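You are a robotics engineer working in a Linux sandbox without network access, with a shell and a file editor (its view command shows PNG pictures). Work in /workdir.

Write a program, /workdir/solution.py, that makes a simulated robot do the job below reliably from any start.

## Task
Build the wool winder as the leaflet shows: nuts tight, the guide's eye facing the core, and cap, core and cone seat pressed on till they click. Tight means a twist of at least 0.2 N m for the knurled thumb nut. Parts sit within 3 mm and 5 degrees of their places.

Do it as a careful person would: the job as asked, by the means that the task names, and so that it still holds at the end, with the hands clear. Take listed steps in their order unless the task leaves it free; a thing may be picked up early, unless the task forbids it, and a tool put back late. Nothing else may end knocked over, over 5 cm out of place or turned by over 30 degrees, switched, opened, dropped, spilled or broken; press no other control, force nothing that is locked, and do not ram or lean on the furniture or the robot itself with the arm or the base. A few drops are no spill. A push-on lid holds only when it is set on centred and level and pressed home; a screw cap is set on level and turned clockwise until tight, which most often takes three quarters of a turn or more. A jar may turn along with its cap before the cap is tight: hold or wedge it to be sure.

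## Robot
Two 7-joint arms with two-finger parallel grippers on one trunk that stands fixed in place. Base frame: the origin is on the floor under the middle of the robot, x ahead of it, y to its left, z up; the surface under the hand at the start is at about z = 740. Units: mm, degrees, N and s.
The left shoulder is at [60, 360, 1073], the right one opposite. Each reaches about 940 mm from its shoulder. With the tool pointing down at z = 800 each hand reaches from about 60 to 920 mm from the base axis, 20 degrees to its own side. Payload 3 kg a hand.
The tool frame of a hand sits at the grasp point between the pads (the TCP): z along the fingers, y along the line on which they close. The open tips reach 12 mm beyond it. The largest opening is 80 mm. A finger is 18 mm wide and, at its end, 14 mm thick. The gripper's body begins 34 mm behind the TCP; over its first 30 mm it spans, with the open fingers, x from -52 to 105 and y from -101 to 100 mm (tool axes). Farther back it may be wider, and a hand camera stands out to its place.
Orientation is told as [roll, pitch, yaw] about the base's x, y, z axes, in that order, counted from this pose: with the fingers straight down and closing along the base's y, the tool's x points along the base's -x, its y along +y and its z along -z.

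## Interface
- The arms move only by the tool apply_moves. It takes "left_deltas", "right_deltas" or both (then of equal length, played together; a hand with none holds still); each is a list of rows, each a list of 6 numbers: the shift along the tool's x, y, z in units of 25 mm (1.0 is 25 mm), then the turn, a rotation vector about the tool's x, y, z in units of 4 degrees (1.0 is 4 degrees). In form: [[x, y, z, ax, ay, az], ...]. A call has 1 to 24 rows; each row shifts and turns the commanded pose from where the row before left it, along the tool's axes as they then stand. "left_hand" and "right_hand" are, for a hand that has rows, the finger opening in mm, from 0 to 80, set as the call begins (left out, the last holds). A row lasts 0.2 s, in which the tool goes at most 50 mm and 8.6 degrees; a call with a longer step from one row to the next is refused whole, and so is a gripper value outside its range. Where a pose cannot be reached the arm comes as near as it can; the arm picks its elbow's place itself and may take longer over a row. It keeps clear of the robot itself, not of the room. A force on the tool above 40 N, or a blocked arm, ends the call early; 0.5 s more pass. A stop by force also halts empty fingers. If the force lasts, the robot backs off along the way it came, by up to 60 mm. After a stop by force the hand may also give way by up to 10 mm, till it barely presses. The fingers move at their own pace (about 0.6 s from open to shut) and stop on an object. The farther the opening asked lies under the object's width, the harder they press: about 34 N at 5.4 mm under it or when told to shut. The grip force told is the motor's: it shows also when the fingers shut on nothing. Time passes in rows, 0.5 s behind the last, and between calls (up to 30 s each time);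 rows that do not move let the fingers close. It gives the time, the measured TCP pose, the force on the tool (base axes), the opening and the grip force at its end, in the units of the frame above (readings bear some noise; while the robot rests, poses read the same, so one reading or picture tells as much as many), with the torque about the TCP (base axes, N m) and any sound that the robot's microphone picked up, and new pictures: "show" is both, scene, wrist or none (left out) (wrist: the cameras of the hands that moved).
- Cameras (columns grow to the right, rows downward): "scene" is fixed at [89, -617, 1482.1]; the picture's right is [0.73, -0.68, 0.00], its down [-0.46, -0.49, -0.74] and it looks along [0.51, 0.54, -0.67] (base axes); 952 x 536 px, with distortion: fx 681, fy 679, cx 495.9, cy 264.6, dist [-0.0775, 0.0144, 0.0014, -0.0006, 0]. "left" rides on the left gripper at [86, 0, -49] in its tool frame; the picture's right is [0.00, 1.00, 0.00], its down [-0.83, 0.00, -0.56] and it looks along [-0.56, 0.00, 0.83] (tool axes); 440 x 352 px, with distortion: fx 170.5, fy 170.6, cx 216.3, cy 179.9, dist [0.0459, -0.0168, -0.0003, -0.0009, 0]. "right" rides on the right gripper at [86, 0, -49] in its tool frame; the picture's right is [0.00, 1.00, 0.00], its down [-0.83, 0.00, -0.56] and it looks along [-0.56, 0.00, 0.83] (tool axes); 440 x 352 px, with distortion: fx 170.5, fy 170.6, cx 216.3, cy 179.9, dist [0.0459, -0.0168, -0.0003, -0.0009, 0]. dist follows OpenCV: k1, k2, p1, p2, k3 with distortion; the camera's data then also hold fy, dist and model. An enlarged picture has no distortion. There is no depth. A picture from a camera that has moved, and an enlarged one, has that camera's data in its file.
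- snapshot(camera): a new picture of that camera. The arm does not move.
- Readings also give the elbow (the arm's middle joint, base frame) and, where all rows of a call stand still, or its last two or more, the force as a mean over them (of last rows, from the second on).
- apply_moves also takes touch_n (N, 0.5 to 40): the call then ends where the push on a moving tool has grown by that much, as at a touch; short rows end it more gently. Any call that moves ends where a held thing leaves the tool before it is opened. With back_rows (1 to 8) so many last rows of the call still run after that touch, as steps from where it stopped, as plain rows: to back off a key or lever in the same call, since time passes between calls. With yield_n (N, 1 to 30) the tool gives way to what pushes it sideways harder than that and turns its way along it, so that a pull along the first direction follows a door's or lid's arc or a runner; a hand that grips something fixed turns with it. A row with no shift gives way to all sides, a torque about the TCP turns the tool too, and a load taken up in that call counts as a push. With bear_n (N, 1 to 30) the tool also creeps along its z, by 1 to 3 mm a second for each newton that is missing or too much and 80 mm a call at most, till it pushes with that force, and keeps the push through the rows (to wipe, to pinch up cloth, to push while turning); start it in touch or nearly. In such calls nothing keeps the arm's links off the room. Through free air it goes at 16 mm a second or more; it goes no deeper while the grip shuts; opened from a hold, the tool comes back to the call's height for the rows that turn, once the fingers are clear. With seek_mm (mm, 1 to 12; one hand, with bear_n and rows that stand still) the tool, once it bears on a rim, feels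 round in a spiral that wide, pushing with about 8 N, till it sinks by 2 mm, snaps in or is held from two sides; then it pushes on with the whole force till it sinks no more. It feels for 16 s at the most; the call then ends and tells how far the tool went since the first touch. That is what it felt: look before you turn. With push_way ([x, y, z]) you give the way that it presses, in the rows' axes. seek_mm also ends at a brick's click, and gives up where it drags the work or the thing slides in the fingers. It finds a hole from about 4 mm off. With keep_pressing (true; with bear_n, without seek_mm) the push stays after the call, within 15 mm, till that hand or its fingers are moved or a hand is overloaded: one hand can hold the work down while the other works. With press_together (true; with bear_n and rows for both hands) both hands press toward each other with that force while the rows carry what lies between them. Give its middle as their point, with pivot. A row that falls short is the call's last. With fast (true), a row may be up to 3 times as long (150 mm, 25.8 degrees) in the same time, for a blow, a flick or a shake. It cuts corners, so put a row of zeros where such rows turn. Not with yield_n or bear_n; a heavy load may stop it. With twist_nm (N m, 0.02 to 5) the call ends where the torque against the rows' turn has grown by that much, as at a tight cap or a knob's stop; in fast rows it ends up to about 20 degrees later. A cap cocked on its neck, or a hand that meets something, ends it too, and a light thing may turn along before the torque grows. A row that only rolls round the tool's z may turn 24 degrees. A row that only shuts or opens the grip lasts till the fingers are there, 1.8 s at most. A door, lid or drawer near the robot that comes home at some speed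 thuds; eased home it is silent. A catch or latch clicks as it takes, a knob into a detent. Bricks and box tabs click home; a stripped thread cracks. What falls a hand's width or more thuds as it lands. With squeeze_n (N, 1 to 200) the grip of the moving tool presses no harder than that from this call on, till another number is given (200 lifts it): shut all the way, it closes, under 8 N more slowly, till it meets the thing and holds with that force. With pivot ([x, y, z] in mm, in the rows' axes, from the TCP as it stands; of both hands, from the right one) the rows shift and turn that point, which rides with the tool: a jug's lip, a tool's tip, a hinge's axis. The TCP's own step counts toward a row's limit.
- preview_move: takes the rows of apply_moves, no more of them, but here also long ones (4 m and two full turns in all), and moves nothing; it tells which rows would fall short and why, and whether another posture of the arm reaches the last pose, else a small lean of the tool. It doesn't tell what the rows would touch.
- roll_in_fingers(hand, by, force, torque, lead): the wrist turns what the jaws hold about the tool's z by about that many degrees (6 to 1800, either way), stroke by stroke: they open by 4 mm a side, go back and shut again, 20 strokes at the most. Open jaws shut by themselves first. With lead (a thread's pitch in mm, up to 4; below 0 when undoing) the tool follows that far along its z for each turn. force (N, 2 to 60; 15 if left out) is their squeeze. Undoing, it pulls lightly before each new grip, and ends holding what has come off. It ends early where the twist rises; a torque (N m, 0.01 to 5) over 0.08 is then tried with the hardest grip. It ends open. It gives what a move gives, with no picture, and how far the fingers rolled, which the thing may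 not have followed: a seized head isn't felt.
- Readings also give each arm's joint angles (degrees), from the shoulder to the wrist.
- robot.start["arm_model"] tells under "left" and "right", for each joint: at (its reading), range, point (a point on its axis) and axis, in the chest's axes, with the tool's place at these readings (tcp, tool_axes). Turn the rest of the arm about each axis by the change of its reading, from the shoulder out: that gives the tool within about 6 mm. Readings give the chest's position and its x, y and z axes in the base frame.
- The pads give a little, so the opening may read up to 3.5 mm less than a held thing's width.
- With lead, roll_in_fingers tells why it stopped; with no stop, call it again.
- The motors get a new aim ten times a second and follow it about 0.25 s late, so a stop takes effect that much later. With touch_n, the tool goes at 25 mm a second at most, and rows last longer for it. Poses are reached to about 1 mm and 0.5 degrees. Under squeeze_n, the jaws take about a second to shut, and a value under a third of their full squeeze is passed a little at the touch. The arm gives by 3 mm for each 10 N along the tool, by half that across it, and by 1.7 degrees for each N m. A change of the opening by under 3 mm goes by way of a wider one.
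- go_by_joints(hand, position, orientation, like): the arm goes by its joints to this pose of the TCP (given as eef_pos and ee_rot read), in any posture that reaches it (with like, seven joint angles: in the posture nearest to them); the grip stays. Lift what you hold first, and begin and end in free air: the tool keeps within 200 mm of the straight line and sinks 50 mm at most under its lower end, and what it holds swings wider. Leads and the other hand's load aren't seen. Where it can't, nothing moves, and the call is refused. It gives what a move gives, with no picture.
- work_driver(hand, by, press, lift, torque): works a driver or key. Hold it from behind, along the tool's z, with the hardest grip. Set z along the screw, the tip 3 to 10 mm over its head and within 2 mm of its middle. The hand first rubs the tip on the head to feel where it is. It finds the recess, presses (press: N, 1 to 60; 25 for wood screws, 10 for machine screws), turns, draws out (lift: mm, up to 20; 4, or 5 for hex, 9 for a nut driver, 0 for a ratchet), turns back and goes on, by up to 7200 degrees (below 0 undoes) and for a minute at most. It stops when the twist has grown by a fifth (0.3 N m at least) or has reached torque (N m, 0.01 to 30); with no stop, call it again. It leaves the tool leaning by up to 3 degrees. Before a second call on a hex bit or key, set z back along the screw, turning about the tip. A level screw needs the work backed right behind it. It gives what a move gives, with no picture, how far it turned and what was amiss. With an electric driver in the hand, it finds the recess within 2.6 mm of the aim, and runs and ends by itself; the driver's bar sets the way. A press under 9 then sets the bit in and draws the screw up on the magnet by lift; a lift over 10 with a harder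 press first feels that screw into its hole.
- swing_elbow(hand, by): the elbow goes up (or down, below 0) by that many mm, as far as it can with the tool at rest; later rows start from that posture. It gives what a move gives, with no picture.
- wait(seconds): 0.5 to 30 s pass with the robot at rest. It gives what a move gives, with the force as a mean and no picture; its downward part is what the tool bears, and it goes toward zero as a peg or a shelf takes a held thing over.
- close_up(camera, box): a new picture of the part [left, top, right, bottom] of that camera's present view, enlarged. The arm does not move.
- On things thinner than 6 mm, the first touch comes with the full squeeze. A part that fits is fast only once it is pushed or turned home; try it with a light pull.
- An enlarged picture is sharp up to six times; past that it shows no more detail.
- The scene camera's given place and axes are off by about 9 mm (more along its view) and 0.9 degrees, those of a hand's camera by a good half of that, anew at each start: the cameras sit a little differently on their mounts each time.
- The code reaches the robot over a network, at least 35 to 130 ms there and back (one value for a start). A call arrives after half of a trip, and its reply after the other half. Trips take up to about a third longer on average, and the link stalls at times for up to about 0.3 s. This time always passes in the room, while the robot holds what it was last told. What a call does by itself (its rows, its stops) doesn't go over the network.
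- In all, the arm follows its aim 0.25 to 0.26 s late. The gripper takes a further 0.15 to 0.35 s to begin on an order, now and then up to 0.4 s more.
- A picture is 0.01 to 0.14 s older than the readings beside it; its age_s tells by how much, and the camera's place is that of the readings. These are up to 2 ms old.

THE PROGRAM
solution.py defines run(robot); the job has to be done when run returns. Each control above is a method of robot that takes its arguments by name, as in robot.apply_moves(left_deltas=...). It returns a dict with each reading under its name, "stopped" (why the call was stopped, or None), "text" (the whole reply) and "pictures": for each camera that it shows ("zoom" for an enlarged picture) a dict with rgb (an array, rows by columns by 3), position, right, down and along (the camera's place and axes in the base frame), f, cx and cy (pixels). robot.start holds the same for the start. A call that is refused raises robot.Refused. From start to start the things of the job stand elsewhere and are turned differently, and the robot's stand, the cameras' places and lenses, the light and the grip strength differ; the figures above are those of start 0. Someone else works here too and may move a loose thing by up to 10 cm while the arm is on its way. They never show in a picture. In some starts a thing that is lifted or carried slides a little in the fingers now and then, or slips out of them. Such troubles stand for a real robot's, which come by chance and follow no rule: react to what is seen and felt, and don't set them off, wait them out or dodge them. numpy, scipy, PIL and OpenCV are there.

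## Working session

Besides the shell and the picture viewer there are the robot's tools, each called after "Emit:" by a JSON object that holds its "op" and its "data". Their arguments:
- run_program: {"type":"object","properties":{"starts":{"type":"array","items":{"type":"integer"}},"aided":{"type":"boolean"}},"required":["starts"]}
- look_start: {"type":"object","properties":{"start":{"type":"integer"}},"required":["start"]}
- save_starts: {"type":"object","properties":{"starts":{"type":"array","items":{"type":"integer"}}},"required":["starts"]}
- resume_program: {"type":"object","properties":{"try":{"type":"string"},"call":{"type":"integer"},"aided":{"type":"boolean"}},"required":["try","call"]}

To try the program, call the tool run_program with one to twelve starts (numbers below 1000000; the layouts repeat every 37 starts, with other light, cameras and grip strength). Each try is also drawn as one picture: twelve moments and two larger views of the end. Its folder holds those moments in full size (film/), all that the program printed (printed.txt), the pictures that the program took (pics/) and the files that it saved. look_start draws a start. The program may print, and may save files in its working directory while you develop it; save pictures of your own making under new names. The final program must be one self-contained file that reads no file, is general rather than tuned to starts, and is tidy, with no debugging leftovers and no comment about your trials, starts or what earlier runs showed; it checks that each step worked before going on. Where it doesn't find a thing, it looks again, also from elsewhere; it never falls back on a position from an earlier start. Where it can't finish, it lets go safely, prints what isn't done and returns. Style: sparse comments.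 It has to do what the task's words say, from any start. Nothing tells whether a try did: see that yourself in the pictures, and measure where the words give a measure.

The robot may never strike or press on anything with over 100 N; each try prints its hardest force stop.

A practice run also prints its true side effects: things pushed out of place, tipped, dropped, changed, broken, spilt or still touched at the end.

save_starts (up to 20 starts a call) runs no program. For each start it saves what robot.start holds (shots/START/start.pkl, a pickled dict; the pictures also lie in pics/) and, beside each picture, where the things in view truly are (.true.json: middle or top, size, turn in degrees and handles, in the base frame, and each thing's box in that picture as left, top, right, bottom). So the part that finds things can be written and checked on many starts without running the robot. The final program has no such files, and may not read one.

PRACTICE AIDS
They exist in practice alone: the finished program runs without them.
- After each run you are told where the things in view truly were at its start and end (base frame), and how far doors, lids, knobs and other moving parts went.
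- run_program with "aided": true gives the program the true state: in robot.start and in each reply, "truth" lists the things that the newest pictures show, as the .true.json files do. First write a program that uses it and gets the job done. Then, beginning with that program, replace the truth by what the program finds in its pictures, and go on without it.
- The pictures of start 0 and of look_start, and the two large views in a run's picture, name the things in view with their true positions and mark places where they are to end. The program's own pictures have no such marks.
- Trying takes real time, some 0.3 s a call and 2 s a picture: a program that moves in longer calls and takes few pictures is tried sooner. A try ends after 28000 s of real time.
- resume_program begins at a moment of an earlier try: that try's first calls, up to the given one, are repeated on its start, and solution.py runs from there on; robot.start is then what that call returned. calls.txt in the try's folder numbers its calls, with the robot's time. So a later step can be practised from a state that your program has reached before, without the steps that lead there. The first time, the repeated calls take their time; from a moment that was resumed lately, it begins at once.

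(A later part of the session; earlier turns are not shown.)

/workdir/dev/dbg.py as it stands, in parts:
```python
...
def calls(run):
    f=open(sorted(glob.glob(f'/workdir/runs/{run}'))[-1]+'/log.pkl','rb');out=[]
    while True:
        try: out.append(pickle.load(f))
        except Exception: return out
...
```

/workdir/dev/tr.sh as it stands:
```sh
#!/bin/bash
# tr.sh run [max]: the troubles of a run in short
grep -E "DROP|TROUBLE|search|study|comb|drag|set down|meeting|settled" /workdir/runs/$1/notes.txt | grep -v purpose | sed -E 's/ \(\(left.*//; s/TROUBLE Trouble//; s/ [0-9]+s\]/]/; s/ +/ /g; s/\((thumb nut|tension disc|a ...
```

Emit:
{"op": "run_program", "data": {"starts": [111,112,113,114,116,118,119,121,123,125,126,128], "aided": true}}

```text
start 111: the program ran to its end; ended at 917 s after 552 calls; force stops 0; side effects: none; picture: runs/028_start111/film.png
truly, at the start (base frame, mm): large white gear middle [430.0, 245.0, 762.0], turned -146.0 degrees; yellow gear middle [503.0, 477.0, 751.0], turned -173.0 degrees; small orange gear middle [550.0, 392.0, 762.0], turned 109.0 degrees; black spacer middle [791.0, 124.0, 752.0], turned 10.0 degrees; black spacer middle [890.0, 301.0, 752.0], turned 110.0 degrees; gear cover middle [706.0, 398.0, 757.0], turned -85.0 degrees; red crank middle [758.0, -74.0, 764.0], turned 139.0 degrees; black platter middle [901.0, -265.0, 760.0], turned 169.0 degrees; yarn guide middle [757.0, -300.0, 807.0], turned 0.0 degrees; white tension disc middle [653.0, -179.0, 744.0], turned 98.0 degrees; white tension disc middle [492.0, -204.0, 744.0], turned 118.0 degrees; tension spring middle [845.0, -305.0, 749.0], turned 80.0 degrees; black axle cap middle [681.0, -277.0, 748.0], turned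 93.0 degrees; teal core middle [526.0, -337.0, 781.0], turned -83.0 degrees; knurled thumb nut middle [760.0, 74.0, 748.0], turned -101.0 degrees; knurled thumb nut middle [579.0, 310.0, 748.0], turned 135.0 degrees
truly, at the end (base frame, mm): large white gear middle [622.0, 151.0, 776.0], turned -150.0 degrees; yellow gear middle [622.0, 90.0, 765.0], turned 143.0 degrees; small orange gear middle [622.0, 54.0, 776.0], turned 88.0 degrees; black spacer middle [622.0, 205.0, 764.0], turned -51.0 degrees; black spacer middle [622.0, 0.0, 764.0], turned 83.0 degrees; gear cover middle [621.0, 103.0, 780.0], turned -90.0 degrees; red crank middle [622.0, 171.0, 815.0], turned -91.0 degrees; black platter middle [622.0, 54.0, 806.0], turned -152.0 degrees; yarn guide middle [552.0, 54.0, 811.0], turned 90.0 degrees; white tension disc middle [557.0, -34.0, 768.0], turned 114.0 degrees; white tension disc middle [557.0, -35.0, 777.0], turned 133.0 degrees; tension spring middle [556.0, -35.0, 791.0], turned 114.0 degrees; black axle cap middle [622.0, 151.0, 819.0], turned 122.0 degrees; teal core middle [622.0, 54.0, 848.0], turned -53.0 degrees; knurled thumb nut middle [622.0, 0.0, 791.0], turned -146.0 degrees; knurled thumb nut middle [557.0, -35.0, 808.0], turned 63.0 degrees
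cpu 22 s, clock 917 s

start 112: the program ran to its end; ended at 1009 s after 599 calls; force stops 0; side effects: none; picture: runs/028_start112/film.png
truly, at the start (base frame, mm): large white gear middle [445.0, 249.0, 762.0], turned -23.0 degrees; yellow gear middle [565.0, 291.0, 751.0], turned -160.0 degrees; small orange gear middle [599.0, 447.0, 762.0], turned -118.0 degrees; black spacer middle [463.0, 96.0, 752.0], turned -35.0 degrees; black spacer middle [548.0, 170.0, 752.0], turned -86.0 degrees; gear cover middle [751.0, 302.0, 757.0], turned -87.0 degrees; red crank middle [533.0, -538.0, 764.0], turned 108.0 degrees; black platter middle [545.0, -289.0, 760.0], turned 172.0 degrees; yarn guide middle [760.0, -408.0, 807.0], turned 6.0 degrees; white tension disc middle [908.0, -364.0, 744.0], turned -149.0 degrees; white tension disc middle [474.0, -170.0, 744.0], turned 32.0 degrees; tension spring middle [651.0, -416.0, 749.0], turned -43.0 degrees; black axle cap middle [762.0, 13.0, 748.0], turned 115.0 degrees; teal core middle [674.0, -290.0, 781.0], turned -89.0 degrees; knurled thumb nut middle [668.0, 286.0, 748.0], turned 4.0 degrees; knurled thumb nut middle [728.0, -118.0, 748.0], turned -99.0 degrees
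truly, at the end (base frame, mm): large white gear middle [622.0, 51.0, 776.0], turned -30.0 degrees; yellow gear middle [622.0, -10.0, 765.0], turned 172.0 degrees; small orange gear middle [622.0, -46.0, 776.0], turned -149.0 degrees; black spacer middle [622.0, 105.0, 764.0], turned -35.0 degrees; black spacer middle [623.0, -100.0, 764.0], turned -103.0 degrees; gear cover middle [621.0, 3.0, 780.0], turned -90.0 degrees; red crank middle [622.0, 71.0, 815.0], turned -89.0 degrees; black platter middle [622.0, -46.0, 806.0], turned -149.0 degrees; yarn guide middle [552.0, -46.0, 811.0], turned 90.0 degrees; white tension disc middle [557.0, -135.0, 777.0], turned -134.0 degrees; white tension disc middle [557.0, -134.0, 768.0], turned 17.0 degrees; tension spring middle [559.0, -134.0, 791.0], turned -15.0 degrees; black axle cap middle [622.0, 51.0, 819.0], turned 115.0 degrees; teal core middle [622.0, -46.0, 848.0], turned -73.0 degrees; knurled thumb nut middle [557.0, -135.0, 808.0], turned -65.0 degrees; knurled thumb nut middle [622.0, 105.0, 791.0], turned -108.0 degrees
cpu 26 s, clock 1009 s

start 113: the program ran to its end; ended at 953 s after 586 calls; force stops 0; side effects: none; picture: runs/028_start113/film.png
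truly, at the start (base frame, mm): large white gear middle [506.0, 175.0, 762.0], turned 125.0 degrees; yellow gear middle [699.0, 319.0, 751.0], turned 84.0 degrees; small orange gear middle [720.0, 602.0, 762.0], turned 77.0 degrees; black spacer middle [556.0, 61.0, 752.0], turned -111.0 degrees; black spacer middle [473.0, 549.0, 752.0], turned -69.0 degrees; gear cover middle [800.0, 417.0, 757.0], turned -76.0 degrees; red crank middle [720.0, -348.0, 764.0], turned 21.0 degrees; black platter middle [612.0, -175.0, 760.0], turned -10.0 degrees; yarn guide middle [828.0, -288.0, 807.0], turned -7.0 degrees; white tension disc middle [639.0, -269.0, 744.0], turned 96.0 degrees; white tension disc middle [792.0, 129.0, 744.0], turned 78.0 degrees; tension spring middle [735.0, -126.0, 749.0], turned 154.0 degrees; black axle cap middle [532.0, -39.0, 748.0], turned -46.0 degrees; teal core middle [817.0, -17.0, 781.0], turned -92.0 degrees; knurled thumb nut middle [606.0, 333.0, 748.0], turned -142.0 degrees; knurled thumb nut middle [767.0, -83.0, 748.0], turned 155.0 degrees
truly, at the end (base frame, mm): large white gear middle [672.0, 201.0, 776.0], turned -7.0 degrees; yellow gear middle [672.0, 140.0, 765.0], turned 50.0 degrees; small orange gear middle [672.0, 104.0, 776.0], turned 31.0 degrees; black spacer middle [672.0, 255.0, 764.0], turned -36.0 degrees; black spacer middle [672.0, 50.0, 764.0], turned -99.0 degrees; gear cover middle [673.0, 152.0, 780.0], turned -90.0 degrees; red crank middle [692.0, 200.0, 815.0], turned 177.0 degrees; black platter middle [672.0, 104.0, 806.0], turned 31.0 degrees; yarn guide middle [602.0, 104.0, 811.0], turned 90.0 degrees; white tension disc middle [607.0, 16.0, 777.0], turned 133.0 degrees; white tension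 disc middle [607.0, 16.0, 768.0], turned 103.0 degrees; tension spring middle [606.0, 15.0, 791.0], turned 168.0 degrees; black axle cap middle [672.0, 201.0, 819.0], turned -21.0 degrees; teal core middle [672.0, 104.0, 848.0], turned -76.0 degrees; knurled thumb nut middle [672.0, 50.0, 791.0], turned 165.0 degrees; knurled thumb nut middle [607.0, 15.0, 808.0], turned 146.0 degrees
cpu 22 s, clock 953 s

start 114: the program ran to its end; ended at 982 s after 599 calls; force stops 0; side effects: none; picture: runs/028_start114/film.png
truly, at the start (base frame, mm): large white gear middle [744.0, 240.0, 762.0], turned 151.0 degrees; yellow gear middle [546.0, 448.0, 751.0], turned -30.0 degrees; small orange gear middle [603.0, 521.0, 762.0], turned 108.0 degrees; black spacer middle [680.0, 405.0, 752.0], turned -13.0 degrees; black spacer middle [608.0, 474.0, 752.0], turned -73.0 degrees; gear cover middle [767.0, 440.0, 757.0], turned -92.0 degrees; red crank middle [613.0, -21.0, 773.0], turned -144.0 degrees; black platter middle [469.0, -110.0, 760.0], turned 140.0 degrees; yarn guide middle [761.0, -176.0, 807.0], turned -2.0 degrees; white tension disc middle [545.0, -99.0, 744.0], turned 67.0 degrees; white tension disc middle [419.0, -6.0, 744.0], turned 141.0 degrees; tension spring middle [721.0, 15.0, 749.0], turned 134.0 degrees; black axle cap middle [617.0, -83.0, 748.0], turned 5.0 degrees; teal core middle [450.0, 65.0, 781.0], turned -66.0 degrees; knurled thumb nut middle [413.0, 279.0, 748.0], turned 30.0 degrees; knurled thumb nut middle [626.0, 419.0, 748.0], turned -29.0 degrees
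truly, at the end (base frame, mm): large white gear middle [622.0, 251.0, 776.0], turned 150.0 degrees; yellow gear middle [622.0, 190.0, 765.0], turned -52.0 degrees; small orange gear middle [622.0, 154.0, 776.0], turned 61.0 degrees; black spacer middle [622.0, 306.0, 764.0], turned -27.0 degrees; black spacer middle [622.0, 100.0, 764.0], turned -130.0 degrees; gear cover middle [622.0, 202.0, 780.0], turned -90.0 degrees; red crank middle [622.0, 271.0, 815.0], turned -90.0 degrees; black platter middle [622.0, 153.0, 806.0], turned 121.0 degrees; yarn guide middle [552.0, 154.0, 811.0], turned 90.0 degrees; white tension disc middle [558.0, 65.0, 777.0], turned 80.0 degrees; white tension disc middle [557.0, 65.0, 768.0], turned 157.0 degrees; tension spring middle [558.0, 65.0, 791.0], turned 135.0 degrees; black axle cap middle [622.0, 251.0, 819.0], turned 50.0 degrees; teal core middle [622.0, 153.0, 848.0], turned -51.0 degrees; knurled thumb nut middle [622.0, 100.0, 791.0], turned -11.0 degrees; knurled thumb nut middle [557.0, 65.0, 808.0], turned -82.0 degrees
cpu 29 s, clock 982 s

start 116: the program ran to its end; ended at 386 s after 253 calls; force stops 0; side effects: none; picture: runs/028_start116/film.png
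truly, at the start (base frame, mm): large white gear middle [403.0, 129.0, 762.0], turned 176.0 degrees; yellow gear middle [416.0, 274.0, 751.0], turned 36.0 degrees; small orange gear middle [579.0, 311.0, 762.0], turned -90.0 degrees; black spacer middle [619.0, 443.0, 752.0], turned 108.0 degrees; black spacer middle [495.0, 394.0, 752.0], turned -128.0 degrees; gear cover middle [774.0, 325.0, 757.0], turned -88.0 degrees; red crank middle [516.0, -260.0, 764.0], turned -28.0 degrees; black platter middle [428.0, -292.0, 760.0], turned 99.0 degrees; yarn guide middle [674.0, -379.0, 807.0], turned -1.0 degrees; white tension disc middle [611.0, -193.0, 744.0], turned -148.0 degrees; white tension disc middle [782.0, -309.0, 744.0], turned -67.0 degrees; tension spring middle [762.0, -44.0, 749.0], turned 2.0 degrees; black axle cap middle [537.0, -181.0, 748.0], turned 1.0 degrees; teal core middle [401.0, -194.0, 781.0], turned 112.0 degrees; knurled thumb nut middle [481.0, 190.0, 748.0], turned 63.0 degrees; knurled thumb nut middle [468.0, 44.0, 748.0], turned 135.0 degrees
truly, at the end (base frame, mm): large white gear middle [327.0, 136.0, 761.0], turned 116.0 degrees; yellow gear middle [416.0, 274.0, 751.0], turned 36.0 degrees; small orange gear middle [579.0, 311.0, 762.0], turned -90.0 degrees; black spacer middle [619.0, 443.0, 752.0], turned 108.0 degrees; black spacer middle [495.0, 394.0, 752.0], turned -128.0 degrees; gear cover middle [774.0, 325.0, 757.0], turned -88.0 degrees; red crank middle [516.0, -260.0, 764.0], turned -28.0 degrees; black platter middle [428.0, -292.0, 760.0], turned 99.0 degrees; yarn guide middle [674.0, -379.0, 807.0], turned -1.0 degrees; white tension disc middle [611.0, -193.0, 744.0], turned -148.0 degrees; white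 tension disc middle [782.0, -309.0, 744.0], turned -67.0 degrees; tension spring middle [762.0, -44.0, 749.0], turned 2.0 degrees; black axle cap middle [537.0, -181.0, 748.0], turned 1.0 degrees; teal core middle [401.0, -194.0, 781.0], turned 112.0 degrees; knurled thumb nut middle [481.0, 190.0, 748.0], turned 63.0 degrees; knurled thumb nut middle [468.0, 44.0, 748.0], turned 135.0 degrees
Stopped: no white gear is in sight. Not done: white gear, yellow gear, orange gear, spacer, spacer, gear cover, thumb nut, thumb nut, crank, platter, axle cap, core, tension disc, tension disc, tension spring, thumb nut, cone seat, yarn guide
cpu 41 s, clock 386 s

start 118: the program ran to its end; ended at 972 s after 576 calls; force stops 0; side effects: none; picture: runs/028_start118/film.png
truly, at the start (base frame, mm): large white gear middle [524.0, 405.0, 762.0], turned 164.0 degrees; yellow gear middle [810.0, 433.0, 751.0], turned -40.0 degrees; small orange gear middle [750.0, 90.0, 762.0], turned -172.0 degrees; black spacer middle [672.0, 184.0, 752.0], turned 9.0 degrees; black spacer middle [457.0, 184.0, 752.0], turned -65.0 degrees; gear cover middle [760.0, 248.0, 757.0], turned -88.0 degrees; red crank middle [666.0, -289.0, 757.0], turned 69.0 degrees; black platter middle [482.0, -117.0, 760.0], turned -78.0 degrees; yarn guide middle [741.0, -422.0, 807.0], turned -1.0 degrees; white tension disc middle [888.0, -323.0, 744.0], turned -121.0 degrees; white tension disc middle [804.0, -416.0, 744.0], turned 176.0 degrees; tension spring middle [811.0, -333.0, 749.0], turned 135.0 degrees; black axle cap middle [465.0, -265.0, 748.0], turned -40.0 degrees; teal core middle [610.0, -310.0, 781.0], turned 97.0 degrees; knurled thumb nut middle [686.0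, 280.0, 748.0], turned 20.0 degrees; knurled thumb nut middle [475.0, -35.0, 748.0], turned -146.0 degrees
truly, at the end (base frame, mm): large white gear middle [622.0, 51.0, 776.0], turned 135.0 degrees; yellow gear middle [622.0, -10.0, 765.0], turned -75.0 degrees; small orange gear middle [622.0, -46.0, 776.0], turned 165.0 degrees; black spacer middle [622.0, 105.0, 764.0], turned -6.0 degrees; black spacer middle [622.0, -100.0, 764.0], turned -78.0 degrees; gear cover middle [622.0, 3.0, 780.0], turned -90.0 degrees; red crank middle [627.0, 70.0, 815.0], turned -105.0 degrees; black platter middle [622.0, -46.0, 806.0], turned -75.0 degrees; yarn guide middle [552.0, -46.0, 811.0], turned 91.0 degrees; white tension disc middle [557.0, -134.0, 768.0], turned -106.0 degrees; white tension disc middle [557.0, -135.0, 777.0], turned -155.0 degrees; tension spring middle [556.0, -135.0, 791.0], turned 151.0 degrees; black axle cap middle [622.0, 51.0, 819.0], turned -10.0 degrees; teal core middle [622.0, -46.0, 848.0], turned 127.0 degrees; knurled thumb nut middle [557.0, -135.0, 808.0], turned -51.0 degrees; knurled thumb nut middle [622.0, 105.0, 791.0], turned -158.0 degrees
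cpu 27 s, clock 972 s

start 119: the program ran to its end; ended at 1041 s after 609 calls; force stops 0; side effects: none; picture: runs/028_start119/film.png
truly, at the start (base frame, mm): large white gear middle [537.0, 337.0, 762.0], turned 177.0 degrees; yellow gear middle [509.0, 446.0, 751.0], turned -15.0 degrees; small orange gear middle [668.0, 464.0, 762.0], turned -89.0 degrees; black spacer middle [889.0, 360.0, 752.0], turned -37.0 degrees; black spacer middle [686.0, 329.0, 752.0], turned -151.0 degrees; gear cover middle [762.0, 406.0, 757.0], turned -92.0 degrees; red crank middle [702.0, -197.0, 753.0], turned -47.0 degrees; black platter middle [896.0, -359.0, 760.0], turned 3.0 degrees; yarn guide middle [795.0, -313.0, 807.0], turned 9.0 degrees; white tension disc middle [771.0, -17.0, 744.0], turned 93.0 degrees; white tension disc middle [833.0, -80.0, 744.0], turned -31.0 degrees; tension spring middle [561.0, -169.0, 749.0], turned 5.0 degrees; black axle cap middle [756.0, -91.0, 748.0], turned 57.0 degrees; teal core middle [893.0, -174.0, 781.0], turned -37.0 degrees; knurled thumb nut middle [754.0, 194.0, 748.0], turned 170.0 degrees; knurled thumb nut middle [838.0, 34.0, 748.0], turned 156.0 degrees
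truly, at the end (base frame, mm): large white gear middle [672.0, 151.0, 776.0], turned 166.0 degrees; yellow gear middle [672.0, 90.0, 765.0], turned -46.0 degrees; small orange gear middle [672.0, 54.0, 776.0], turned -134.0 degrees; black spacer middle [672.0, 0.0, 764.0], turned -112.0 degrees; black spacer middle [672.0, 205.0, 764.0], turned -170.0 degrees; gear cover middle [671.0, 103.0, 780.0], turned -90.0 degrees; red crank middle [686.0, 165.0, 815.0], turned -134.0 degrees; black platter middle [672.0, 54.0, 806.0], turned 46.0 degrees; yarn guide middle [602.0, 54.0, 811.0], turned 90.0 degrees; white tension disc middle [607.0, -35.0, 768.0], turned 93.0 degrees; white tension disc middle [607.0, -34.0, 777.0], turned -16.0 degrees; tension spring middle [607.0, -36.0, 791.0], turned 20.0 degrees; black axle cap middle [672.0, 151.0, 819.0], turned 71.0 degrees; teal core middle [672.0, 54.0, 848.0], turned -22.0 degrees; knurled thumb nut middle [672.0, 205.0, 791.0], turned 147.0 degrees; knurled thumb nut middle [672.0, 0.0, 791.0], turned 131.0 degrees
cpu 28 s, clock 1040 s

start 121: the program ran to its end; ended at 1334 s after 785 calls; force stops 0; side effects: none; picture: runs/028_start121/film.png
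truly, at the start (base frame, mm): large white gear middle [393.0, 225.0, 762.0], turned 138.0 degrees; yellow gear middle [690.0, 498.0, 751.0], turned -24.0 degrees; small orange gear middle [872.0, 285.0, 762.0], turned -155.0 degrees; black spacer middle [673.0, 257.0, 752.0], turned 102.0 degrees; black spacer middle [713.0, 55.0, 752.0], turned 33.0 degrees; gear cover middle [756.0, 298.0, 757.0], turned -91.0 degrees; red crank middle [408.0, -58.0, 764.0], turned 109.0 degrees; black platter middle [780.0, -158.0, 760.0], turned -103.0 degrees; yarn guide middle [767.0, -369.0, 807.0], turned 7.0 degrees; white tension disc middle [521.0, -464.0, 744.0], turned 91.0 degrees; white tension disc middle [410.0, -346.0, 744.0], turned -134.0 degrees; tension spring middle [667.0, -230.0, 749.0], turned -13.0 degrees; black axle cap middle [472.0, 124.0, 748.0], turned 40.0 degrees; teal core middle [641.0, -301.0, 781.0], turned 150.0 degrees; knurled thumb nut middle [513.0, 225.0, 748.0], turned -22.0 degrees; knurled thumb nut middle [609.0, 241.0, 748.0], turned 39.0 degrees
truly, at the end (base frame, mm): large white gear middle [622.0, 101.0, 776.0], turned 16.0 degrees; yellow gear middle [622.0, 40.0, 765.0], turned -65.0 degrees; small orange gear middle [622.0, 4.0, 776.0], turned -155.0 degrees; black spacer middle [622.0, -50.0, 764.0], turned 70.0 degrees; black spacer middle [622.0, 155.0, 764.0], turned 31.0 degrees; gear cover middle [622.0, 52.0, 780.0], turned -90.0 degrees; red crank middle [627.0, 121.0, 815.0], turned -103.0 degrees; black platter middle [622.0, 4.0, 806.0], turned -95.0 degrees; yarn guide middle [552.0, 4.0, 811.0], turned 90.0 degrees; white tension disc middle [557.0, -84.0, 777.0], turned 136.0 degrees; white tension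 disc middle [557.0, -84.0, 768.0], turned -108.0 degrees; tension spring middle [557.0, -84.0, 791.0], turned 1.0 degrees; black axle cap middle [622.0, 101.0, 819.0], turned 26.0 degrees; teal core middle [622.0, 4.0, 848.0], turned 162.0 degrees; knurled thumb nut middle [622.0, 155.0, 791.0], turned -43.0 degrees; knurled thumb nut middle [622.0, -50.0, 791.0], turned -1.0 degrees
cpu 39 s, clock 1334 s

start 123: the program ran to its end; ended at 888 s after 552 calls; force stops 1, the hardest at 40 N; side effects: none; picture: runs/028_start123/film.png
truly, at the start (base frame, mm): large white gear middle [458.0, 522.0, 762.0], turned 55.0 degrees; yellow gear middle [612.0, 589.0, 751.0], turned 33.0 degrees; small orange gear middle [532.0, 319.0, 762.0], turned 154.0 degrees; black spacer middle [478.0, 63.0, 752.0], turned -114.0 degrees; black spacer middle [471.0, 200.0, 752.0], turned -175.0 degrees; gear cover middle [760.0, 333.0, 757.0], turned -91.0 degrees; red crank middle [408.0, -51.0, 764.0], turned 46.0 degrees; black platter middle [609.0, -204.0, 760.0], turned -37.0 degrees; yarn guide middle [740.0, -308.0, 807.0], turned 3.0 degrees; white tension disc middle [545.0, -386.0, 744.0], turned -62.0 degrees; white tension disc middle [772.0, 22.0, 744.0], turned 40.0 degrees; tension spring middle [711.0, -207.0, 757.0], turned -33.0 degrees; black axle cap middle [747.0, 74.0, 748.0], turned 82.0 degrees; teal core middle [938.0, -230.0, 781.0], turned 87.0 degrees; knurled thumb nut middle [379.0, 200.0, 748.0], turned -174.0 degrees; knurled thumb nut middle [710.0, 169.0, 748.0], turned -18.0 degrees
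truly, at the end (base frame, mm): large white gear middle [622.0, 150.0, 776.0], turned 15.0 degrees; yellow gear middle [622.0, 90.0, 765.0], turned -15.0 degrees; small orange gear middle [622.0, 54.0, 776.0], turned 135.0 degrees; black spacer middle [622.0, 205.0, 764.0], turned -99.0 degrees; black spacer middle [622.0, 0.0, 764.0], turned 168.0 degrees; gear cover middle [622.0, 103.0, 780.0], turned -90.0 degrees; red crank middle [627.0, 170.0, 815.0], turned -105.0 degrees; black platter middle [622.0, 53.0, 806.0], turned -45.0 degrees; yarn guide middle [552.0, 54.0, 811.0], turned 90.0 degrees; white tension disc middle [557.0, -35.0, 777.0], turned -33.0 degrees; white tension disc middle [558.0, -35.0, 768.0], turned 41.0 degrees; tension spring middle [558.0, -35.0, 791.0], turned -14.0 degrees; black axle cap middle [622.0, 151.0, 819.0], turned 82.0 degrees; teal core middle [622.0, 53.0, 848.0], turned 102.0 degrees; knurled thumb nut middle [557.0, -35.0, 808.0], turned 131.0 degrees; knurled thumb nut middle [622.0, 205.0, 791.0], turned -41.0 degrees
cpu 22 s, clock 888 s

start 125: the program ran to its end; ended at 1031 s after 628 calls; force stops 1, the hardest at 47 N; side effects: none; picture: runs/028_start125/film.png
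truly, at the start (base frame, mm): large white gear middle [936.0, 287.0, 762.0], turned 98.0 degrees; yellow gear middle [471.0, 344.0, 751.0], turned -85.0 degrees; small orange gear middle [651.0, 364.0, 762.0], turned -145.0 degrees; black spacer middle [489.0, 178.0, 752.0], turned 98.0 degrees; black spacer middle [888.0, 391.0, 752.0], turned -131.0 degrees; gear cover middle [795.0, 262.0, 757.0], turned -90.0 degrees; red crank middle [770.0, -232.0, 764.0], turned 123.0 degrees; black platter middle [525.0, -86.0, 760.0], turned 103.0 degrees; yarn guide middle [846.0, -373.0, 807.0], turned 0.0 degrees; white tension disc middle [776.0, -425.0, 744.0], turned 16.0 degrees; white tension disc middle [524.0, -224.0, 744.0], turned -50.0 degrees; tension spring middle [826.0, -138.0, 749.0], turned -165.0 degrees; black axle cap middle [692.0, -248.0, 748.0], turned -155.0 degrees; teal core middle [685.0, -321.0, 781.0], turned 88.0 degrees; knurled thumb nut middle [716.0, 282.0, 748.0], turned 47.0 degrees; knurled thumb nut middle [775.0, -62.0, 748.0], turned 38.0 degrees
truly, at the end (base frame, mm): large white gear middle [672.0, 101.0, 776.0], turned 90.0 degrees; yellow gear middle [672.0, 40.0, 765.0], turned -111.0 degrees; small orange gear middle [672.0, 4.0, 776.0], turned 179.0 degrees; black spacer middle [672.0, 155.0, 764.0], turned 94.0 degrees; black spacer middle [672.0, -49.0, 764.0], turned 157.0 degrees; gear cover middle [672.0, 53.0, 780.0], turned -90.0 degrees; red crank middle [672.0, 121.0, 815.0], turned -90.0 degrees; black platter middle [672.0, 4.0, 806.0], turned 119.0 degrees; yarn guide middle [602.0, 4.0, 811.0], turned 90.0 degrees; white tension disc middle [607.0, -84.0, 777.0], turned 46.0 degrees; white tension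 disc middle [607.0, -85.0, 768.0], turned -50.0 degrees; tension spring middle [608.0, -84.0, 791.0], turned -150.0 degrees; black axle cap middle [672.0, 101.0, 819.0], turned -142.0 degrees; teal core middle [672.0, 4.0, 848.0], turned 117.0 degrees; knurled thumb nut middle [607.0, -85.0, 808.0], turned -3.0 degrees; knurled thumb nut middle [672.0, -50.0, 791.0], turned 32.0 degrees
cpu 24 s, clock 1031 s

start 126: the program ran to its end; ended at 971 s after 600 calls; force stops 0; side effects: none; picture: runs/028_start126/film.png
truly, at the start (base frame, mm): large white gear middle [627.0, 265.0, 762.0], turned -88.0 degrees; yellow gear middle [679.0, 476.0, 751.0], turned -164.0 degrees; small orange gear middle [508.0, 273.0, 762.0], turned -125.0 degrees; black spacer middle [507.0, 147.0, 752.0], turned 113.0 degrees; black spacer middle [680.0, 389.0, 752.0], turned 135.0 degrees; gear cover middle [789.0, 275.0, 757.0], turned -94.0 degrees; red crank middle [516.0, -392.0, 764.0], turned 61.0 degrees; black platter middle [765.0, -56.0, 760.0], turned 25.0 degrees; yarn guide middle [694.0, -416.0, 807.0], turned -12.0 degrees; white tension disc middle [817.0, -144.0, 744.0], turned -121.0 degrees; white tension disc middle [528.0, -161.0, 744.0], turned -72.0 degrees; tension spring middle [931.0, -242.0, 749.0], turned -130.0 degrees; black axle cap middle [744.0, 49.0, 748.0], turned 150.0 degrees; teal core middle [471.0, 8.0, 781.0], turned -158.0 degrees; knurled thumb nut middle [794.0, 15.0, 748.0], turned -54.0 degrees; knurled thumb nut middle [816.0, 119.0, 748.0], turned -136.0 degrees
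truly, at the end (base frame, mm): large white gear middle [672.0, 100.0, 776.0], turned -105.0 degrees; yellow gear middle [672.0, 40.0, 765.0], turned 151.0 degrees; small orange gear middle [672.0, 4.0, 776.0], turned -137.0 degrees; black spacer middle [672.0, 155.0, 764.0], turned 114.0 degrees; black spacer middle [672.0, -50.0, 764.0], turned 112.0 degrees; gear cover middle [671.0, 53.0, 780.0], turned -90.0 degrees; red crank middle [677.0, 120.0, 815.0], turned -103.0 degrees; black platter middle [671.0, 4.0, 806.0], turned -17.0 degrees; yarn guide middle [602.0, 3.0, 811.0], turned 90.0 degrees; white tension disc middle [607.0, -85.0, 777.0], turned -106.0 degrees; white tension disc middle [607.0, -85.0, 768.0], turned -56.0 degrees; tension spring middle [607.0, -84.0, 791.0], turned -129.0 degrees; black axle cap middle [672.0, 100.0, 820.0], turned 179.0 degrees; teal core middle [671.0, 4.0, 848.0], turned -143.0 degrees; knurled thumb nut middle [607.0, -85.0, 808.0], turned -108.0 degrees; knurled thumb nut middle [672.0, 155.0, 791.0], turned -159.0 degrees
cpu 24 s, clock 971 s

start 128: the program ran to its end; ended at 832 s after 523 calls; force stops 0; side effects: none; picture: runs/028_start128/film.png
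truly, at the start (base frame, mm): large white gear middle [463.0, 7.0, 762.0], turned 89.0 degrees; yellow gear middle [438.0, 206.0, 751.0], turned -113.0 degrees; small orange gear middle [627.0, 207.0, 762.0], turned -27.0 degrees; black spacer middle [764.0, 89.0, 752.0], turned 18.0 degrees; black spacer middle [566.0, 391.0, 752.0], turned 95.0 degrees; gear cover middle [717.0, 277.0, 757.0], turned -76.0 degrees; red crank middle [832.0, -345.0, 764.0], turned 33.0 degrees; black platter middle [520.0, -283.0, 760.0], turned 16.0 degrees; yarn guide middle [689.0, -392.0, 807.0], turned -18.0 degrees; white tension disc middle [552.0, -400.0, 744.0], turned 171.0 degrees; white tension disc middle [406.0, -228.0, 744.0], turned 0.0 degrees; tension spring middle [708.0, -77.0, 749.0], turned 161.0 degrees; black axle cap middle [710.0, 7.0, 748.0], turned -80.0 degrees; teal core middle [726.0, -150.0, 781.0], turned -153.0 degrees; knurled thumb nut middle [713.0, 56.0, 748.0], turned 129.0 degrees; knurled thumb nut middle [483.0, -151.0, 748.0], turned 142.0 degrees
truly, at the end (base frame, mm): large white gear middle [622.0, 50.0, 776.0], turned 89.0 degrees; yellow gear middle [622.0, -10.0, 765.0], turned -143.0 degrees; small orange gear middle [622.0, -46.0, 776.0], turned -60.0 degrees; black spacer middle [622.0, 105.0, 764.0], turned -28.0 degrees; black spacer middle [622.0, -100.0, 764.0], turned 50.0 degrees; gear cover middle [621.0, 2.0, 780.0], turned -90.0 degrees; red crank middle [605.0, 61.0, 815.0], turned -33.0 degrees; black platter middle [622.0, -46.0, 806.0], turned 0.0 degrees; yarn guide middle [552.0, -47.0, 811.0], turned 90.0 degrees; white tension disc middle [557.0, -136.0, 777.0], turned -161.0 degrees; white tension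 disc middle [557.0, -135.0, 768.0], turned 0.0 degrees; tension spring middle [556.0, -136.0, 791.0], turned 161.0 degrees; black axle cap middle [622.0, 50.0, 819.0], turned -79.0 degrees; teal core middle [622.0, -46.0, 848.0], turned -138.0 degrees; knurled thumb nut middle [622.0, 105.0, 791.0], turned 106.0 degrees; knurled thumb nut middle [622.0, -100.0, 791.0], turned 119.0 degrees
cpu 19 s, clock 832 s
```

```bash
cd /workdir/dev; export OMP_NUM_THREADS=1 OPENBLAS_NUM_THREADS=1; for s in 111 112 113 114 116 118 119 121 123 125 126 128; do echo "--- $s"; ./tr.sh 028_start$s 34 | grep -v settled | cut -c1-125; done
```

```text
--- 111
[35] study (0.7) [757.4 -73.3 763.1] [ 0.2 -0.2 0.9]
[285] meeting [430. 0. 823.7] [-0.0 0.9 -0.3] [-0.2 0.3 0.9] [423.0 127.1 849.2] [-0.0 -0.9 -0.3] [-0.5 0.2 -0.7] 0
s0 [372] study (0.1 0.2 0.7) [ 845.0 -304.2 749.0] [ 0.0 -0.0 1. ]
--- 112
[35] study (0.7) [ 533.0 -537.9 764.1] [ 0.1 -0.3 0.9]
[294] meeting [430. 0. 851.6] [-0.1 0.9 -0.1 ] [-0.4 0.0 0.8] [429.1 127.6 851.0] [-0.1 -0.9 -0.1 ] [-0.7 0.1 -0.6] 0
[333] study (0.7) [ 674.5 -289.1 781.0] [-0. 0. 1.]
[360] ('the tension disc did not go on')
[366] set down tension disc [438.8 -40.3 745.5]
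[401] set down yarn guide [ 420.5 -180.0 798.4]
--- 113
[35] study (0.7) [ 720.0 -348.9 764.2] [-0.3 -0.1 0.9]
[44] DROP white gear [489.2 180.5 874.5 ] [-0.9 -0. -0.1]
[47] TROUBLE Blocked('the left arm did not get through')
s0 [57] study ((white gear 0.6)) [538.0 193.2 761.6] [-0.0 -0. 1. ]
[78] DROP yellow gear [486.0 192.2 875.8] [-0.4 -0.8 -0.1]
s0 [130] TROUBLE Slipped('the spacer left the fingers')
[322] meeting [430. 100. 860.9] [-0.0 0.9 -0.1] [-0.7 -0.1 -0.6 ] [429.5 226.1 860.3] [-0.0 -0.9 -0.1] [-0.6 0.1 -0.7] 0
--- 114
[36] study (0.7) [612.7 -20.9 773.6] [0.2 0.1 0.9]
[56] TROUBLE Slipped('the yellow gear left the fingers')
[286] meeting [430. 0. 850.1] [-0.1 0.9 -0.0] [0.0 0.1 0.9] [429.5 125.4 851.8] [-0.1 -0.9 -0.0] [-0.7 0.1 -0.6] 1
[315] study () None None
[315] ('the axle cap could not be taken')
s0 [328] study (0.3 0.7 0.5) [ 607.6 -145.1 748.1] [-0.0 0.0 1. ]
[331] ('the axle cap could not be taken')
s0 
--- 116
[35] study (0.7) [ 515.9 -260.6 763.3] [-0.3 0.1 0.9]
[45] DROP white gear [411.9 139.6 875.5] [-0.9 -0. -0.1]
s0 s0 s1 s2 [115] study (0.5 0.4) [469.4 44.9 747.8] [-0.0 0. 1. ]
[124] study () None None
[128] study (0.2 0.2 0.7) [761.6 -45.4 749.2] [ 0.0 -0.0 1. ]
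s3 [146] study (0.8) [417.0 274.8 751.0] [-0. -0. 1.]
s4 [160] ('no white gear is in sight')
s0 s1 s2 s3 [227] study ((white gear 0.1) (white gear 0.3)) [323.7 137.6 761.7] [ 0.7 0.2 -0.6]
s4 [252] study ((white gear 0.4) (white gear 0.4)) [327.2 135.4 759.1] [ 0.7 0.0 -0.6]
[252] ('no white gear is in sight')
--- 118
[35] study (0.7) [ 665.5 -289.6 756.8] [-0.9 0.3 0.2]
[197] set down thumb nut [460.5 159.8 748.6]
[274] meeting [430. 100. 798.3] [-0.1 0.6 -0.7] [ 0.0 -0.8 -0.6] [393.4 157.7 865.1] [-0.1 -0.6 -0.7] [-0.9 0.1 0.0] 0
[289] set down crank [420.2 20.1 766.2]
[297] study (0.6) [420.0 19.2 764.1] [-0.2 0.3 0.9]
[317] meeting [430. 100. 852.9] [-0.1 0.9 -0.0] [0.0 0.1 0.9] [429.1 227.6 851.8] [-0.1 -0.9 -0.0] [-0.7 0.1 -0.6] 0
--- 119
[35] study (0.7) [ 701.7 -197.3 752.4] [-0.7 -0.6 0.0]
[62] study () None None
[62] ('the yellow gear could not be taken')
[216] set down thumb nut [501.1 139.7 748.2]
[292] meeting [430. 0. 780.5] [ 0.1 0.7 -0.6] [-0.2 0.6 0.6] [455.2 67.9 849.3] [ 0.1 -0.7 -0.6] [-0.9 -0.1 0. ] 0
[307] set down crank [440.1 21.3 765.1]
[314] study (0.7) [440.9 21.4 763.1] [ 0.2 -0.3 0.9]
[340] meeting [500. 100. 838.5] [-0.0 0.9 -0.1] [-0.3 0.1 0.9] [491.7 228.6 855.0] [-0.0 -0.9 -0.1] [-0.9 0.1 -0.3] 0
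[443] set down thumb nut [500.1 -40.4 748.3]
--- 121
[36] study (0.7) [407.8 -58.0 762.7 ] [ 0.1 -0.3 0.9]
[44] DROP white gear [386.0 95.9 873.2] [-0.5 0.8 -0.1]
s0 [58] study ((white gear 0.3) (white gear 0.4)) [320.1 215.1 760.2] [ 0.5 -0.5 -0.6]
[65] meeting [430. 100. 818.8] [ 0.0 0.9 -0.3] [-0.1 0.3 0.9] [425.0 161.4 843.0] [ 0.0 -0.9 -0.3] [-0.1 -0.3 0.9] 1
[83] set down white gear [380.5 99.8 762.3]
[142] ('the orange gear did not go on')
[147] set down orange gear [379.1 78.5 762.5]
[181] ('the arm met something at the spacer')
[222] study () None None
[222] ('the thumb nut could not be taken')
s0 [303] TROUBLE Blocked('the left arm did not get through')
[313] set down thumb nut [399.8 240.3 748.2]
[402] meeting [430. 100. 850.2] [-0.1 0.9 -0.0] [0.0 0.1 0.9] [429.2 228.9 851.8] [-0.1 -0.9 -0.0] [-0.7 0.1 -0.6] 0
[442] DROP core [ 419.7 -256. 880.6] [-0. 0.9 -0.1]
s0 [450] study (0.7) [ 420.1 -265.2 760.1] [ 0.0 0.9 -0.1]
[465] set down core [422.2 -20.8 780.9]
[680] TROUBLE Slipped('the yarn guide left the fingers')
s0 [703] study (0.7) [ 762.3 -195.3 747.8] [ 0.8 -0.6 0. ]
[710] meeting [ 430. -100. 829.0] [-0.2 0.7 -0.6] [-0.1 -0.7 -0.7 ] [446.7 -16.6 900.5 ] [-0.2 -0.7 -0.6] [ 0.9 0. -0.3] 1
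[722] TROUBLE Slipped('the yarn guide left the fingers')
s0 [748] study (0.5) [446.5 -23.9 748.0] [ 0.3 0.9 -0. ]
[757] meeting [430. 100. 812.7] [-0.1 0.7 -0.7 ] [-0.2 -0.7 -0.6] [453.6 185.9 888.3] [-0.1 -0.7 -0.7 ] [-0.9 -0. 0.1] 0
--- 123
[37] study (0.7) [407.9 -51.0 764.1] [-0.2 -0.2 0.9]
[279] meeting [430. 0. 860.1] [-0.1 0.9 -0.0] [-0.8 -0.0 0.4] [428.8 126.6 859.7] [-0.1 -0.9 -0.0] [-0.8 0.1 -0.5] 0
[326] set down core [420.5 -0.0 781.1]
[378] study (0.2 0.3 0.6) [ 710.2 -207.1 757.4] [-0.0 -0.0 1. ]
--- 125
[35] study (0.7) [ 769.0 -232.8 764.0] [ 0.2 -0.3 0.9]
[53] set down white gear [399.6 240.0 762.3]
[110] study () None None
[110] ('the spacer could not be taken')
[168] set down thumb nut [ 440.1 -200.1 748.6]
[180] set down thumb nut [499.7 120.2 748.0]
[342] meeting [ 430. -100. 860.1] [-0.1 0.9 -0.0] [-0.8 -0.0 0.4] [428.5 26.1 859.9] [-0.1 -0.9 -0.0] [-0.8 0.1 -0.5] 1
[378] TROUBLE Slipped('the core left the fingers')
s0 [585] TROUBLE Blocked('the right arm did not get through')
[594] set down cone seat [ 400.4 -239.7 759.3]
--- 126
[35] study (0.7) [ 515.9 -392.7 763.9] [-0.2 -0.3 0.9]
[133] set down thumb nut [460.3 200.6 747.7]
[148] set down thumb nut [459.3 -99.6 748.5]
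[309] meeting [430. 0. 866.9] [-0.0 0.9 -0.1] [-0.8 0. 0.5 ] [429.9 127.9 865.6] [-0.0 -0.9 -0.1] [-0.5 0.1 -0.8] 1
[400] set down yarn guide [ 440.7 -100.1 798.0]
[418] set down tension spring [ 422.0 -216.9 752.2]
--- 128
[35] study (0.7) [ 832.6 -345.3 763.6] [-0.3 -0.2 0.9]
[274] meeting [ 430. -100. 864.1] [-0.0 0.9 -0.1] [-0.4 0.0 0.8] [429.6 26.1 863.1] [-0.0 -0.9 -0.1] [-0.5 0.1 -0.8] 0
```

```bash
cd /workdir/dev; export OMP_NUM_THREADS=1 OPENBLAS_NUM_THREADS=1; cat stops.py | head -20; python - <<'E'
from dbg import *
for run in ('028_start123','028_start125','028_start121','028_start113'):
    L=calls(run)
    for i,(n,k,r) in enumerate(L):
        s=str(r.get('stopped'))
        if 'limit' in s or 'blocked' in s or 'body' in s or (n=='apply_moves' and 'out of reach' in r['text']): print(run,i,{a:(b if 'deltas' not in a else len(b)) for a,b in k.items()},r['left_eef_pos'],r['right_eef_pos'],s[:200],[x[:200] for x in r['text'].split('\n') if 'reach' in x])
E
awk -F'[][ ]' '$2>=574 && $2<=596' ../runs/028_start125/notes.txt | cut -c1-200;  awk -F'[][ ]' '$2>=345 && $2<=366' ../runs/028_start112/notes.txt | cut -c1-220; awk -F'[][ ]' '$2>=122 && $2<=182' ../runs/028_start121/notes.txt | cut -c1-200
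```

```text
from dbg import *
for run in sys.argv[1:]:
    L=calls(run);print(run)
    for n,(name,k,r) in enumerate(L):
        s=r.get('stopped') or ''
        if name=='apply_moves' and s and 'as much as' not in s and 'sank and bears' not in s and 'twist' not in s and 'torque' not in s:
            side='left' if 'left_deltas' in k else 'right'
            print('  ',n,{a:b for a,b in k.items() if 'deltas' not in a},L[n-1][2].get(side+'_eef_pos'),r[side+'_eef_pos'],r[side+'_contact_force'],r[side+'_gripper_width'],s[:330])
028_start123 356 {'right_deltas': 2, 'bear_n': 8, 'seek_mm': 4, 'push_way': [0.12556575299355183, -0.0005642078442252047, 0.9920851391612875]} [428.2, 480.0, 1028.6] [556.8, -35.1, 780.7] stopped in row 2 (right hand): the force on the tool passed its limit at 40 N (the readings are from after the stop); the commanded pose is now the measured one []
028_start125 585 {'right_deltas': 14} [431.9, 482.5, 1031.4] [554.0, -164.8, 774.8] stopped in row 9 (right hand): the force on the tool passed its limit at 47 N (the readings are from after the stop); the commanded pose is now the measured one []
028_start121 303 {'left_deltas': 15} [604.5, -56.9, 828.4] [430.6, -483.8, 1030.3] None ['left hand out of reach, approached as far as the arm can: row 14 (row 14: joint 1, 2 at its end (1 is at the shoulder); short by 24.0 mm and 2.0 degrees)']
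028_start121 304 {'left_deltas': 7} [603.6, -52.5, 999.7] [430.5, -483.7, 1030.4] None ['left hand out of reach, approached as far as the arm can: row 6 (row 6: joint 1 at its end (1 is at the shoulder); short by 10.0 mm and 0.0 degrees)']
028_start113 47 {'left_deltas': 24} [507.4, 416.2, 998.8] [430.5, -480.1, 1030.5] None ['left hand out of reach, approached as far as the arm can: row 22 (row 22: joint 5, 6, 7 at its end (1 is at the shoulder); short by 11.0 mm and 5.0 degrees)']
028_start113 48 {'left_deltas': 1} [507.3, 416.2, 1000.0] [430.6, -480.1, 1030.4] None ['left hand out of reach, approached as far as the arm can: row 1 (row 1: joint 5, 6, 7 at its end (1 is at the shoulder); short by 10.0 mm and 0.0 degrees)']
[574 934s]   stroke 72.4 z 57.3 w 25.8 [-1.3 -2.4  0.6] [-0.05  0.    0.01] stopped in row 5 (right hand): the torque grew by the amount asked; the commanded pose is now the measured one
[578 953s]   tighten 0.3 (fingers rolled: 32.0 stopped: the twist at the wrist rose to the torque asked for)
[579 954s] == fit cone seat
[581 957s] examine cone seat ((cone seat 0.58)) [-0.23 -0.26  0.25]
[581 957s] grasp right cone seat tcp in part [ 0.  0. 16.] lean 0.0 roll (369.58 -68.91) q7 -39.7
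[584 961s]   shut 49.0 error [ 0.22  1.42 -0.94] force [ 0.3 -0.6 -0.6]
[585 964s] TROUBLE Blocked('the right arm did not get through') ((left [ 431.2  481.5 1031.8] None) (right [ 554.  -164.8  774.8] stopped in row 9 (right hand): the force on the tool passed its limit 
[591 974s]   load (0.13 0.1 0.48) [-0.5   0.21 12.78] [-0.18  0.23  0.  ]
[594 977s] set down cone seat [ 400.42 -239.7   759.34]
[596 980s] == fit cone seat
[347 625s]   verify core 0.71 [-0.38 -0.59  0.14] turn -0.0
[347 625s] == fit tension disc
[349 628s] examine tension disc ((thumb nut 0.5) (tension disc 0.94)) [ 0.13 -0.49  0.15]
[349 628s] grasp right tension disc tcp in part [ 0.   0.  14.2] lean 0.0 roll (383.96 -155.43) q7 -112.7
[352 632s]   shut 26.9 error [ 2.37 -0.67  1.05] force [0.3 0.5 0.4]
[354 634s]   load (0.66 0.6) [-0.15  0.15 -0.6 ] [ 0.01 -0.39  0.  ]
[354 634s]   base shift True [0.32 0.3  0.  ]
[358 639s]   lowered 26.09 force [ 0.1 -0.3 -0.2] off [-1.    0.38]
[359 644s]   sought 25.88 force [-0.2  2.2  0.6] off [-0.92 -1.28] clock: 644.2
[360 646s] TROUBLE Trouble('the tension disc did not go on') ((left [ 429.6  478.7 1028.3] None) (right [ 560.8 -136.6  848.2] None))
[362 648s]   load (0.82 0.76) [ 0.71 -0.03 -0.33] [0.03 0.11 0.  ]
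[366 652s] set down tension disc [438.87 -40.39 745.51]
[125 220s]   lowered 5.07 force [ 0.9  0.5 -0.2] off [ 0.31 -0.07]
[126 224s]   sought 5.05 force [ 1.3 -0.2 -0.5] off [0.27 0.05] clock: 224.4
[128 226s]   lowered 4.96 force [0.4 0.5 0.3] off [0.52 0.03]
[129 234s]   sought 5.05 force [ 1.5 -1.1 -0.2] off [0.68 0.11] clock: 233.8
[131 236s]   lowered 5.26 force [0.7 0.9 0.9] off [0.44 0.18]
[132 241s]   sought 5.27 force [0.2 1.4 1.3] off [0.52 0.12] clock: 241.3
[134 244s]   lowered 5.26 force [ 0.  -1.1  0.1] off [0.58 0.03]
[135 249s]   sought 5.36 force [-0.2 -0.1  0.2] off [ 0.68 -0.07] clock: 249.1
[137 252s]   lowered 5.17 force [-0.6 -0.3  1. ] off [0.58 0.28]
[138 258s]   sought 5.16 force [ 0.1 -0.2  0.4] off [0.43 0.08] clock: 258.3
[140 261s]   lowered 5.36 force [ 0.  -0.2  0.8] off [ 0.54 -0.04]
[141 267s]   sought 5.35 force [ 0.4 -1.2  0.6] off [ 0.57 -0.13] clock: 267.0
[142 269s] TROUBLE Trouble('the orange gear did not go on') ((left [624.2   4.  841.9] None) (right [ 430.1 -479.6 1030.4] None))
[144 271s]   load (0.11 0.59) [2.22 0.21 4.31] [ 0.2   0.68 -0.58]
[147 275s] set down orange gear [379.16  78.58 762.56]
[149 277s] == fit orange gear
[151 278s] examine orange gear ((orange gear 0.7)) [ 1.05 -0.51  0.1 ]
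[151 278s] grasp left orange gear tcp in part [ 0.  0. 27.] lean 0.0 roll (352.78 -18.22) q7 -15.1
[154 283s]   shut 21.4 error [ 0.49 -1.47  1.4 ] force [-0.1 -0.7 -0.1]
[156 286s]   load (0.52 0.47) [ 0.05 -0.06 -0.4 ] [ 0.04  1.46 -0.42]
[156 286s]   base shift True [-0.19  0.24  0.  ]
[156 286s]   verify yellow gear 0.81 [-0.2   0.48  0.06] turn -5.58
[160 292s]   lowered 0.68 force [ 3.8 -1.6  1.9] off [0.41 0.28]
[163 295s]   verify orange gear 0.73 [0.47 0.17 0.08] turn -0.03
[163 295s] == fit spacer
[165 298s] examine spacer ((spacer 0.81) (axle cap 0.25) (tension spring 0.25)) [-0.79 -0.62 -0.07]
[165 298s] grasp left spacer tcp in part [ 0.  0. 22.] lean 0.0 roll (640.87 -64.96) q7 -60.3
[168 303s]   shut 14.5 error [-0.54  2.14  0.84] force [-0.3  0.7  0.1]
[170 306s]   load (0.82 0.77) [-0.37 -0.32 -0.41] [-0.07  0.8  -0.  ]
[170 306s]   base shift True [-0.27 -1.11  0.  ]
[173 310s]   lowered 28.39 force [-0.1  0.   0.7] off [ 0.02 -0.24]
[174 315s]   sought 0.11 force [0.6 0.2 0.3] off [1.25 0.1 ] clock: 315.2
[177 318s]   verify spacer 0.64 [0.76 0.17 0.04] turn 0.0
[177 318s] == fit spacer
[179 320s] examine spacer ((spacer 0.79) (axle cap 0.45) (tension spring 0.23)) [ 0.13  0.69 -0.09]
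[179 320s] grasp left spacer tcp in part [ 0.  0. 22.] lean 0.0 roll (543.39 -65.5) q7 -62.2
[181 323s] TROUBLE Trouble('the arm met something at the spacer') ((left [669.9 257.6 756.4] None) (right [ 430.1 -479.6 1030.4] None))
[182 325s] == fit spacer
```

```bash
cd /workdir/dev; export OMP_NUM_THREADS=1 OPENBLAS_NUM_THREADS=1; cat pics.py; python pics.py 028_start116 46-56 ; cp /tmp/a.png /tmp/b.png; python pics.py 028_start116 243-252; python -c "
import cv2,numpy as np
a=cv2.imread('/tmp/a.png');b=cv2.imread('/tmp/b.png');w=max(a.shape[1],b.shape[1])
cv2.imwrite('/tmp/a.png',np.vstack([np.pad(x,((0,0),(0,w-x.shape[1]),(0,0))) for x in (b,a)]))"
```

```text
"pics.py run call call ... -> /tmp/a.png"
from dbg import *
L=calls(sys.argv[1]);ims=[]
idx=[]
for a in sys.argv[2:]:
    lo,_,hi=a.partition('-');idx+=[i for i in range(int(lo),int(hi or lo)+1) if L[i][0]=='close_up']
for i in idx:
    im=cv2.resize(opened(L[i][2])['pictures']['zoom']['rgb'][...,::-1],(330,264),interpolation=cv2.INTER_AREA).copy()
    cv2.putText(im,str(i),(4,18),0,.6,(0,255,255),2);ims.append(im)
while len(ims)%5 and len(ims)>5: ims.append(ims[0]*0)
cv2.imwrite('/tmp/a.png',np.vstack([np.hstack(ims[i:i+5]) for i in range(0,len(ims),5)]))
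```

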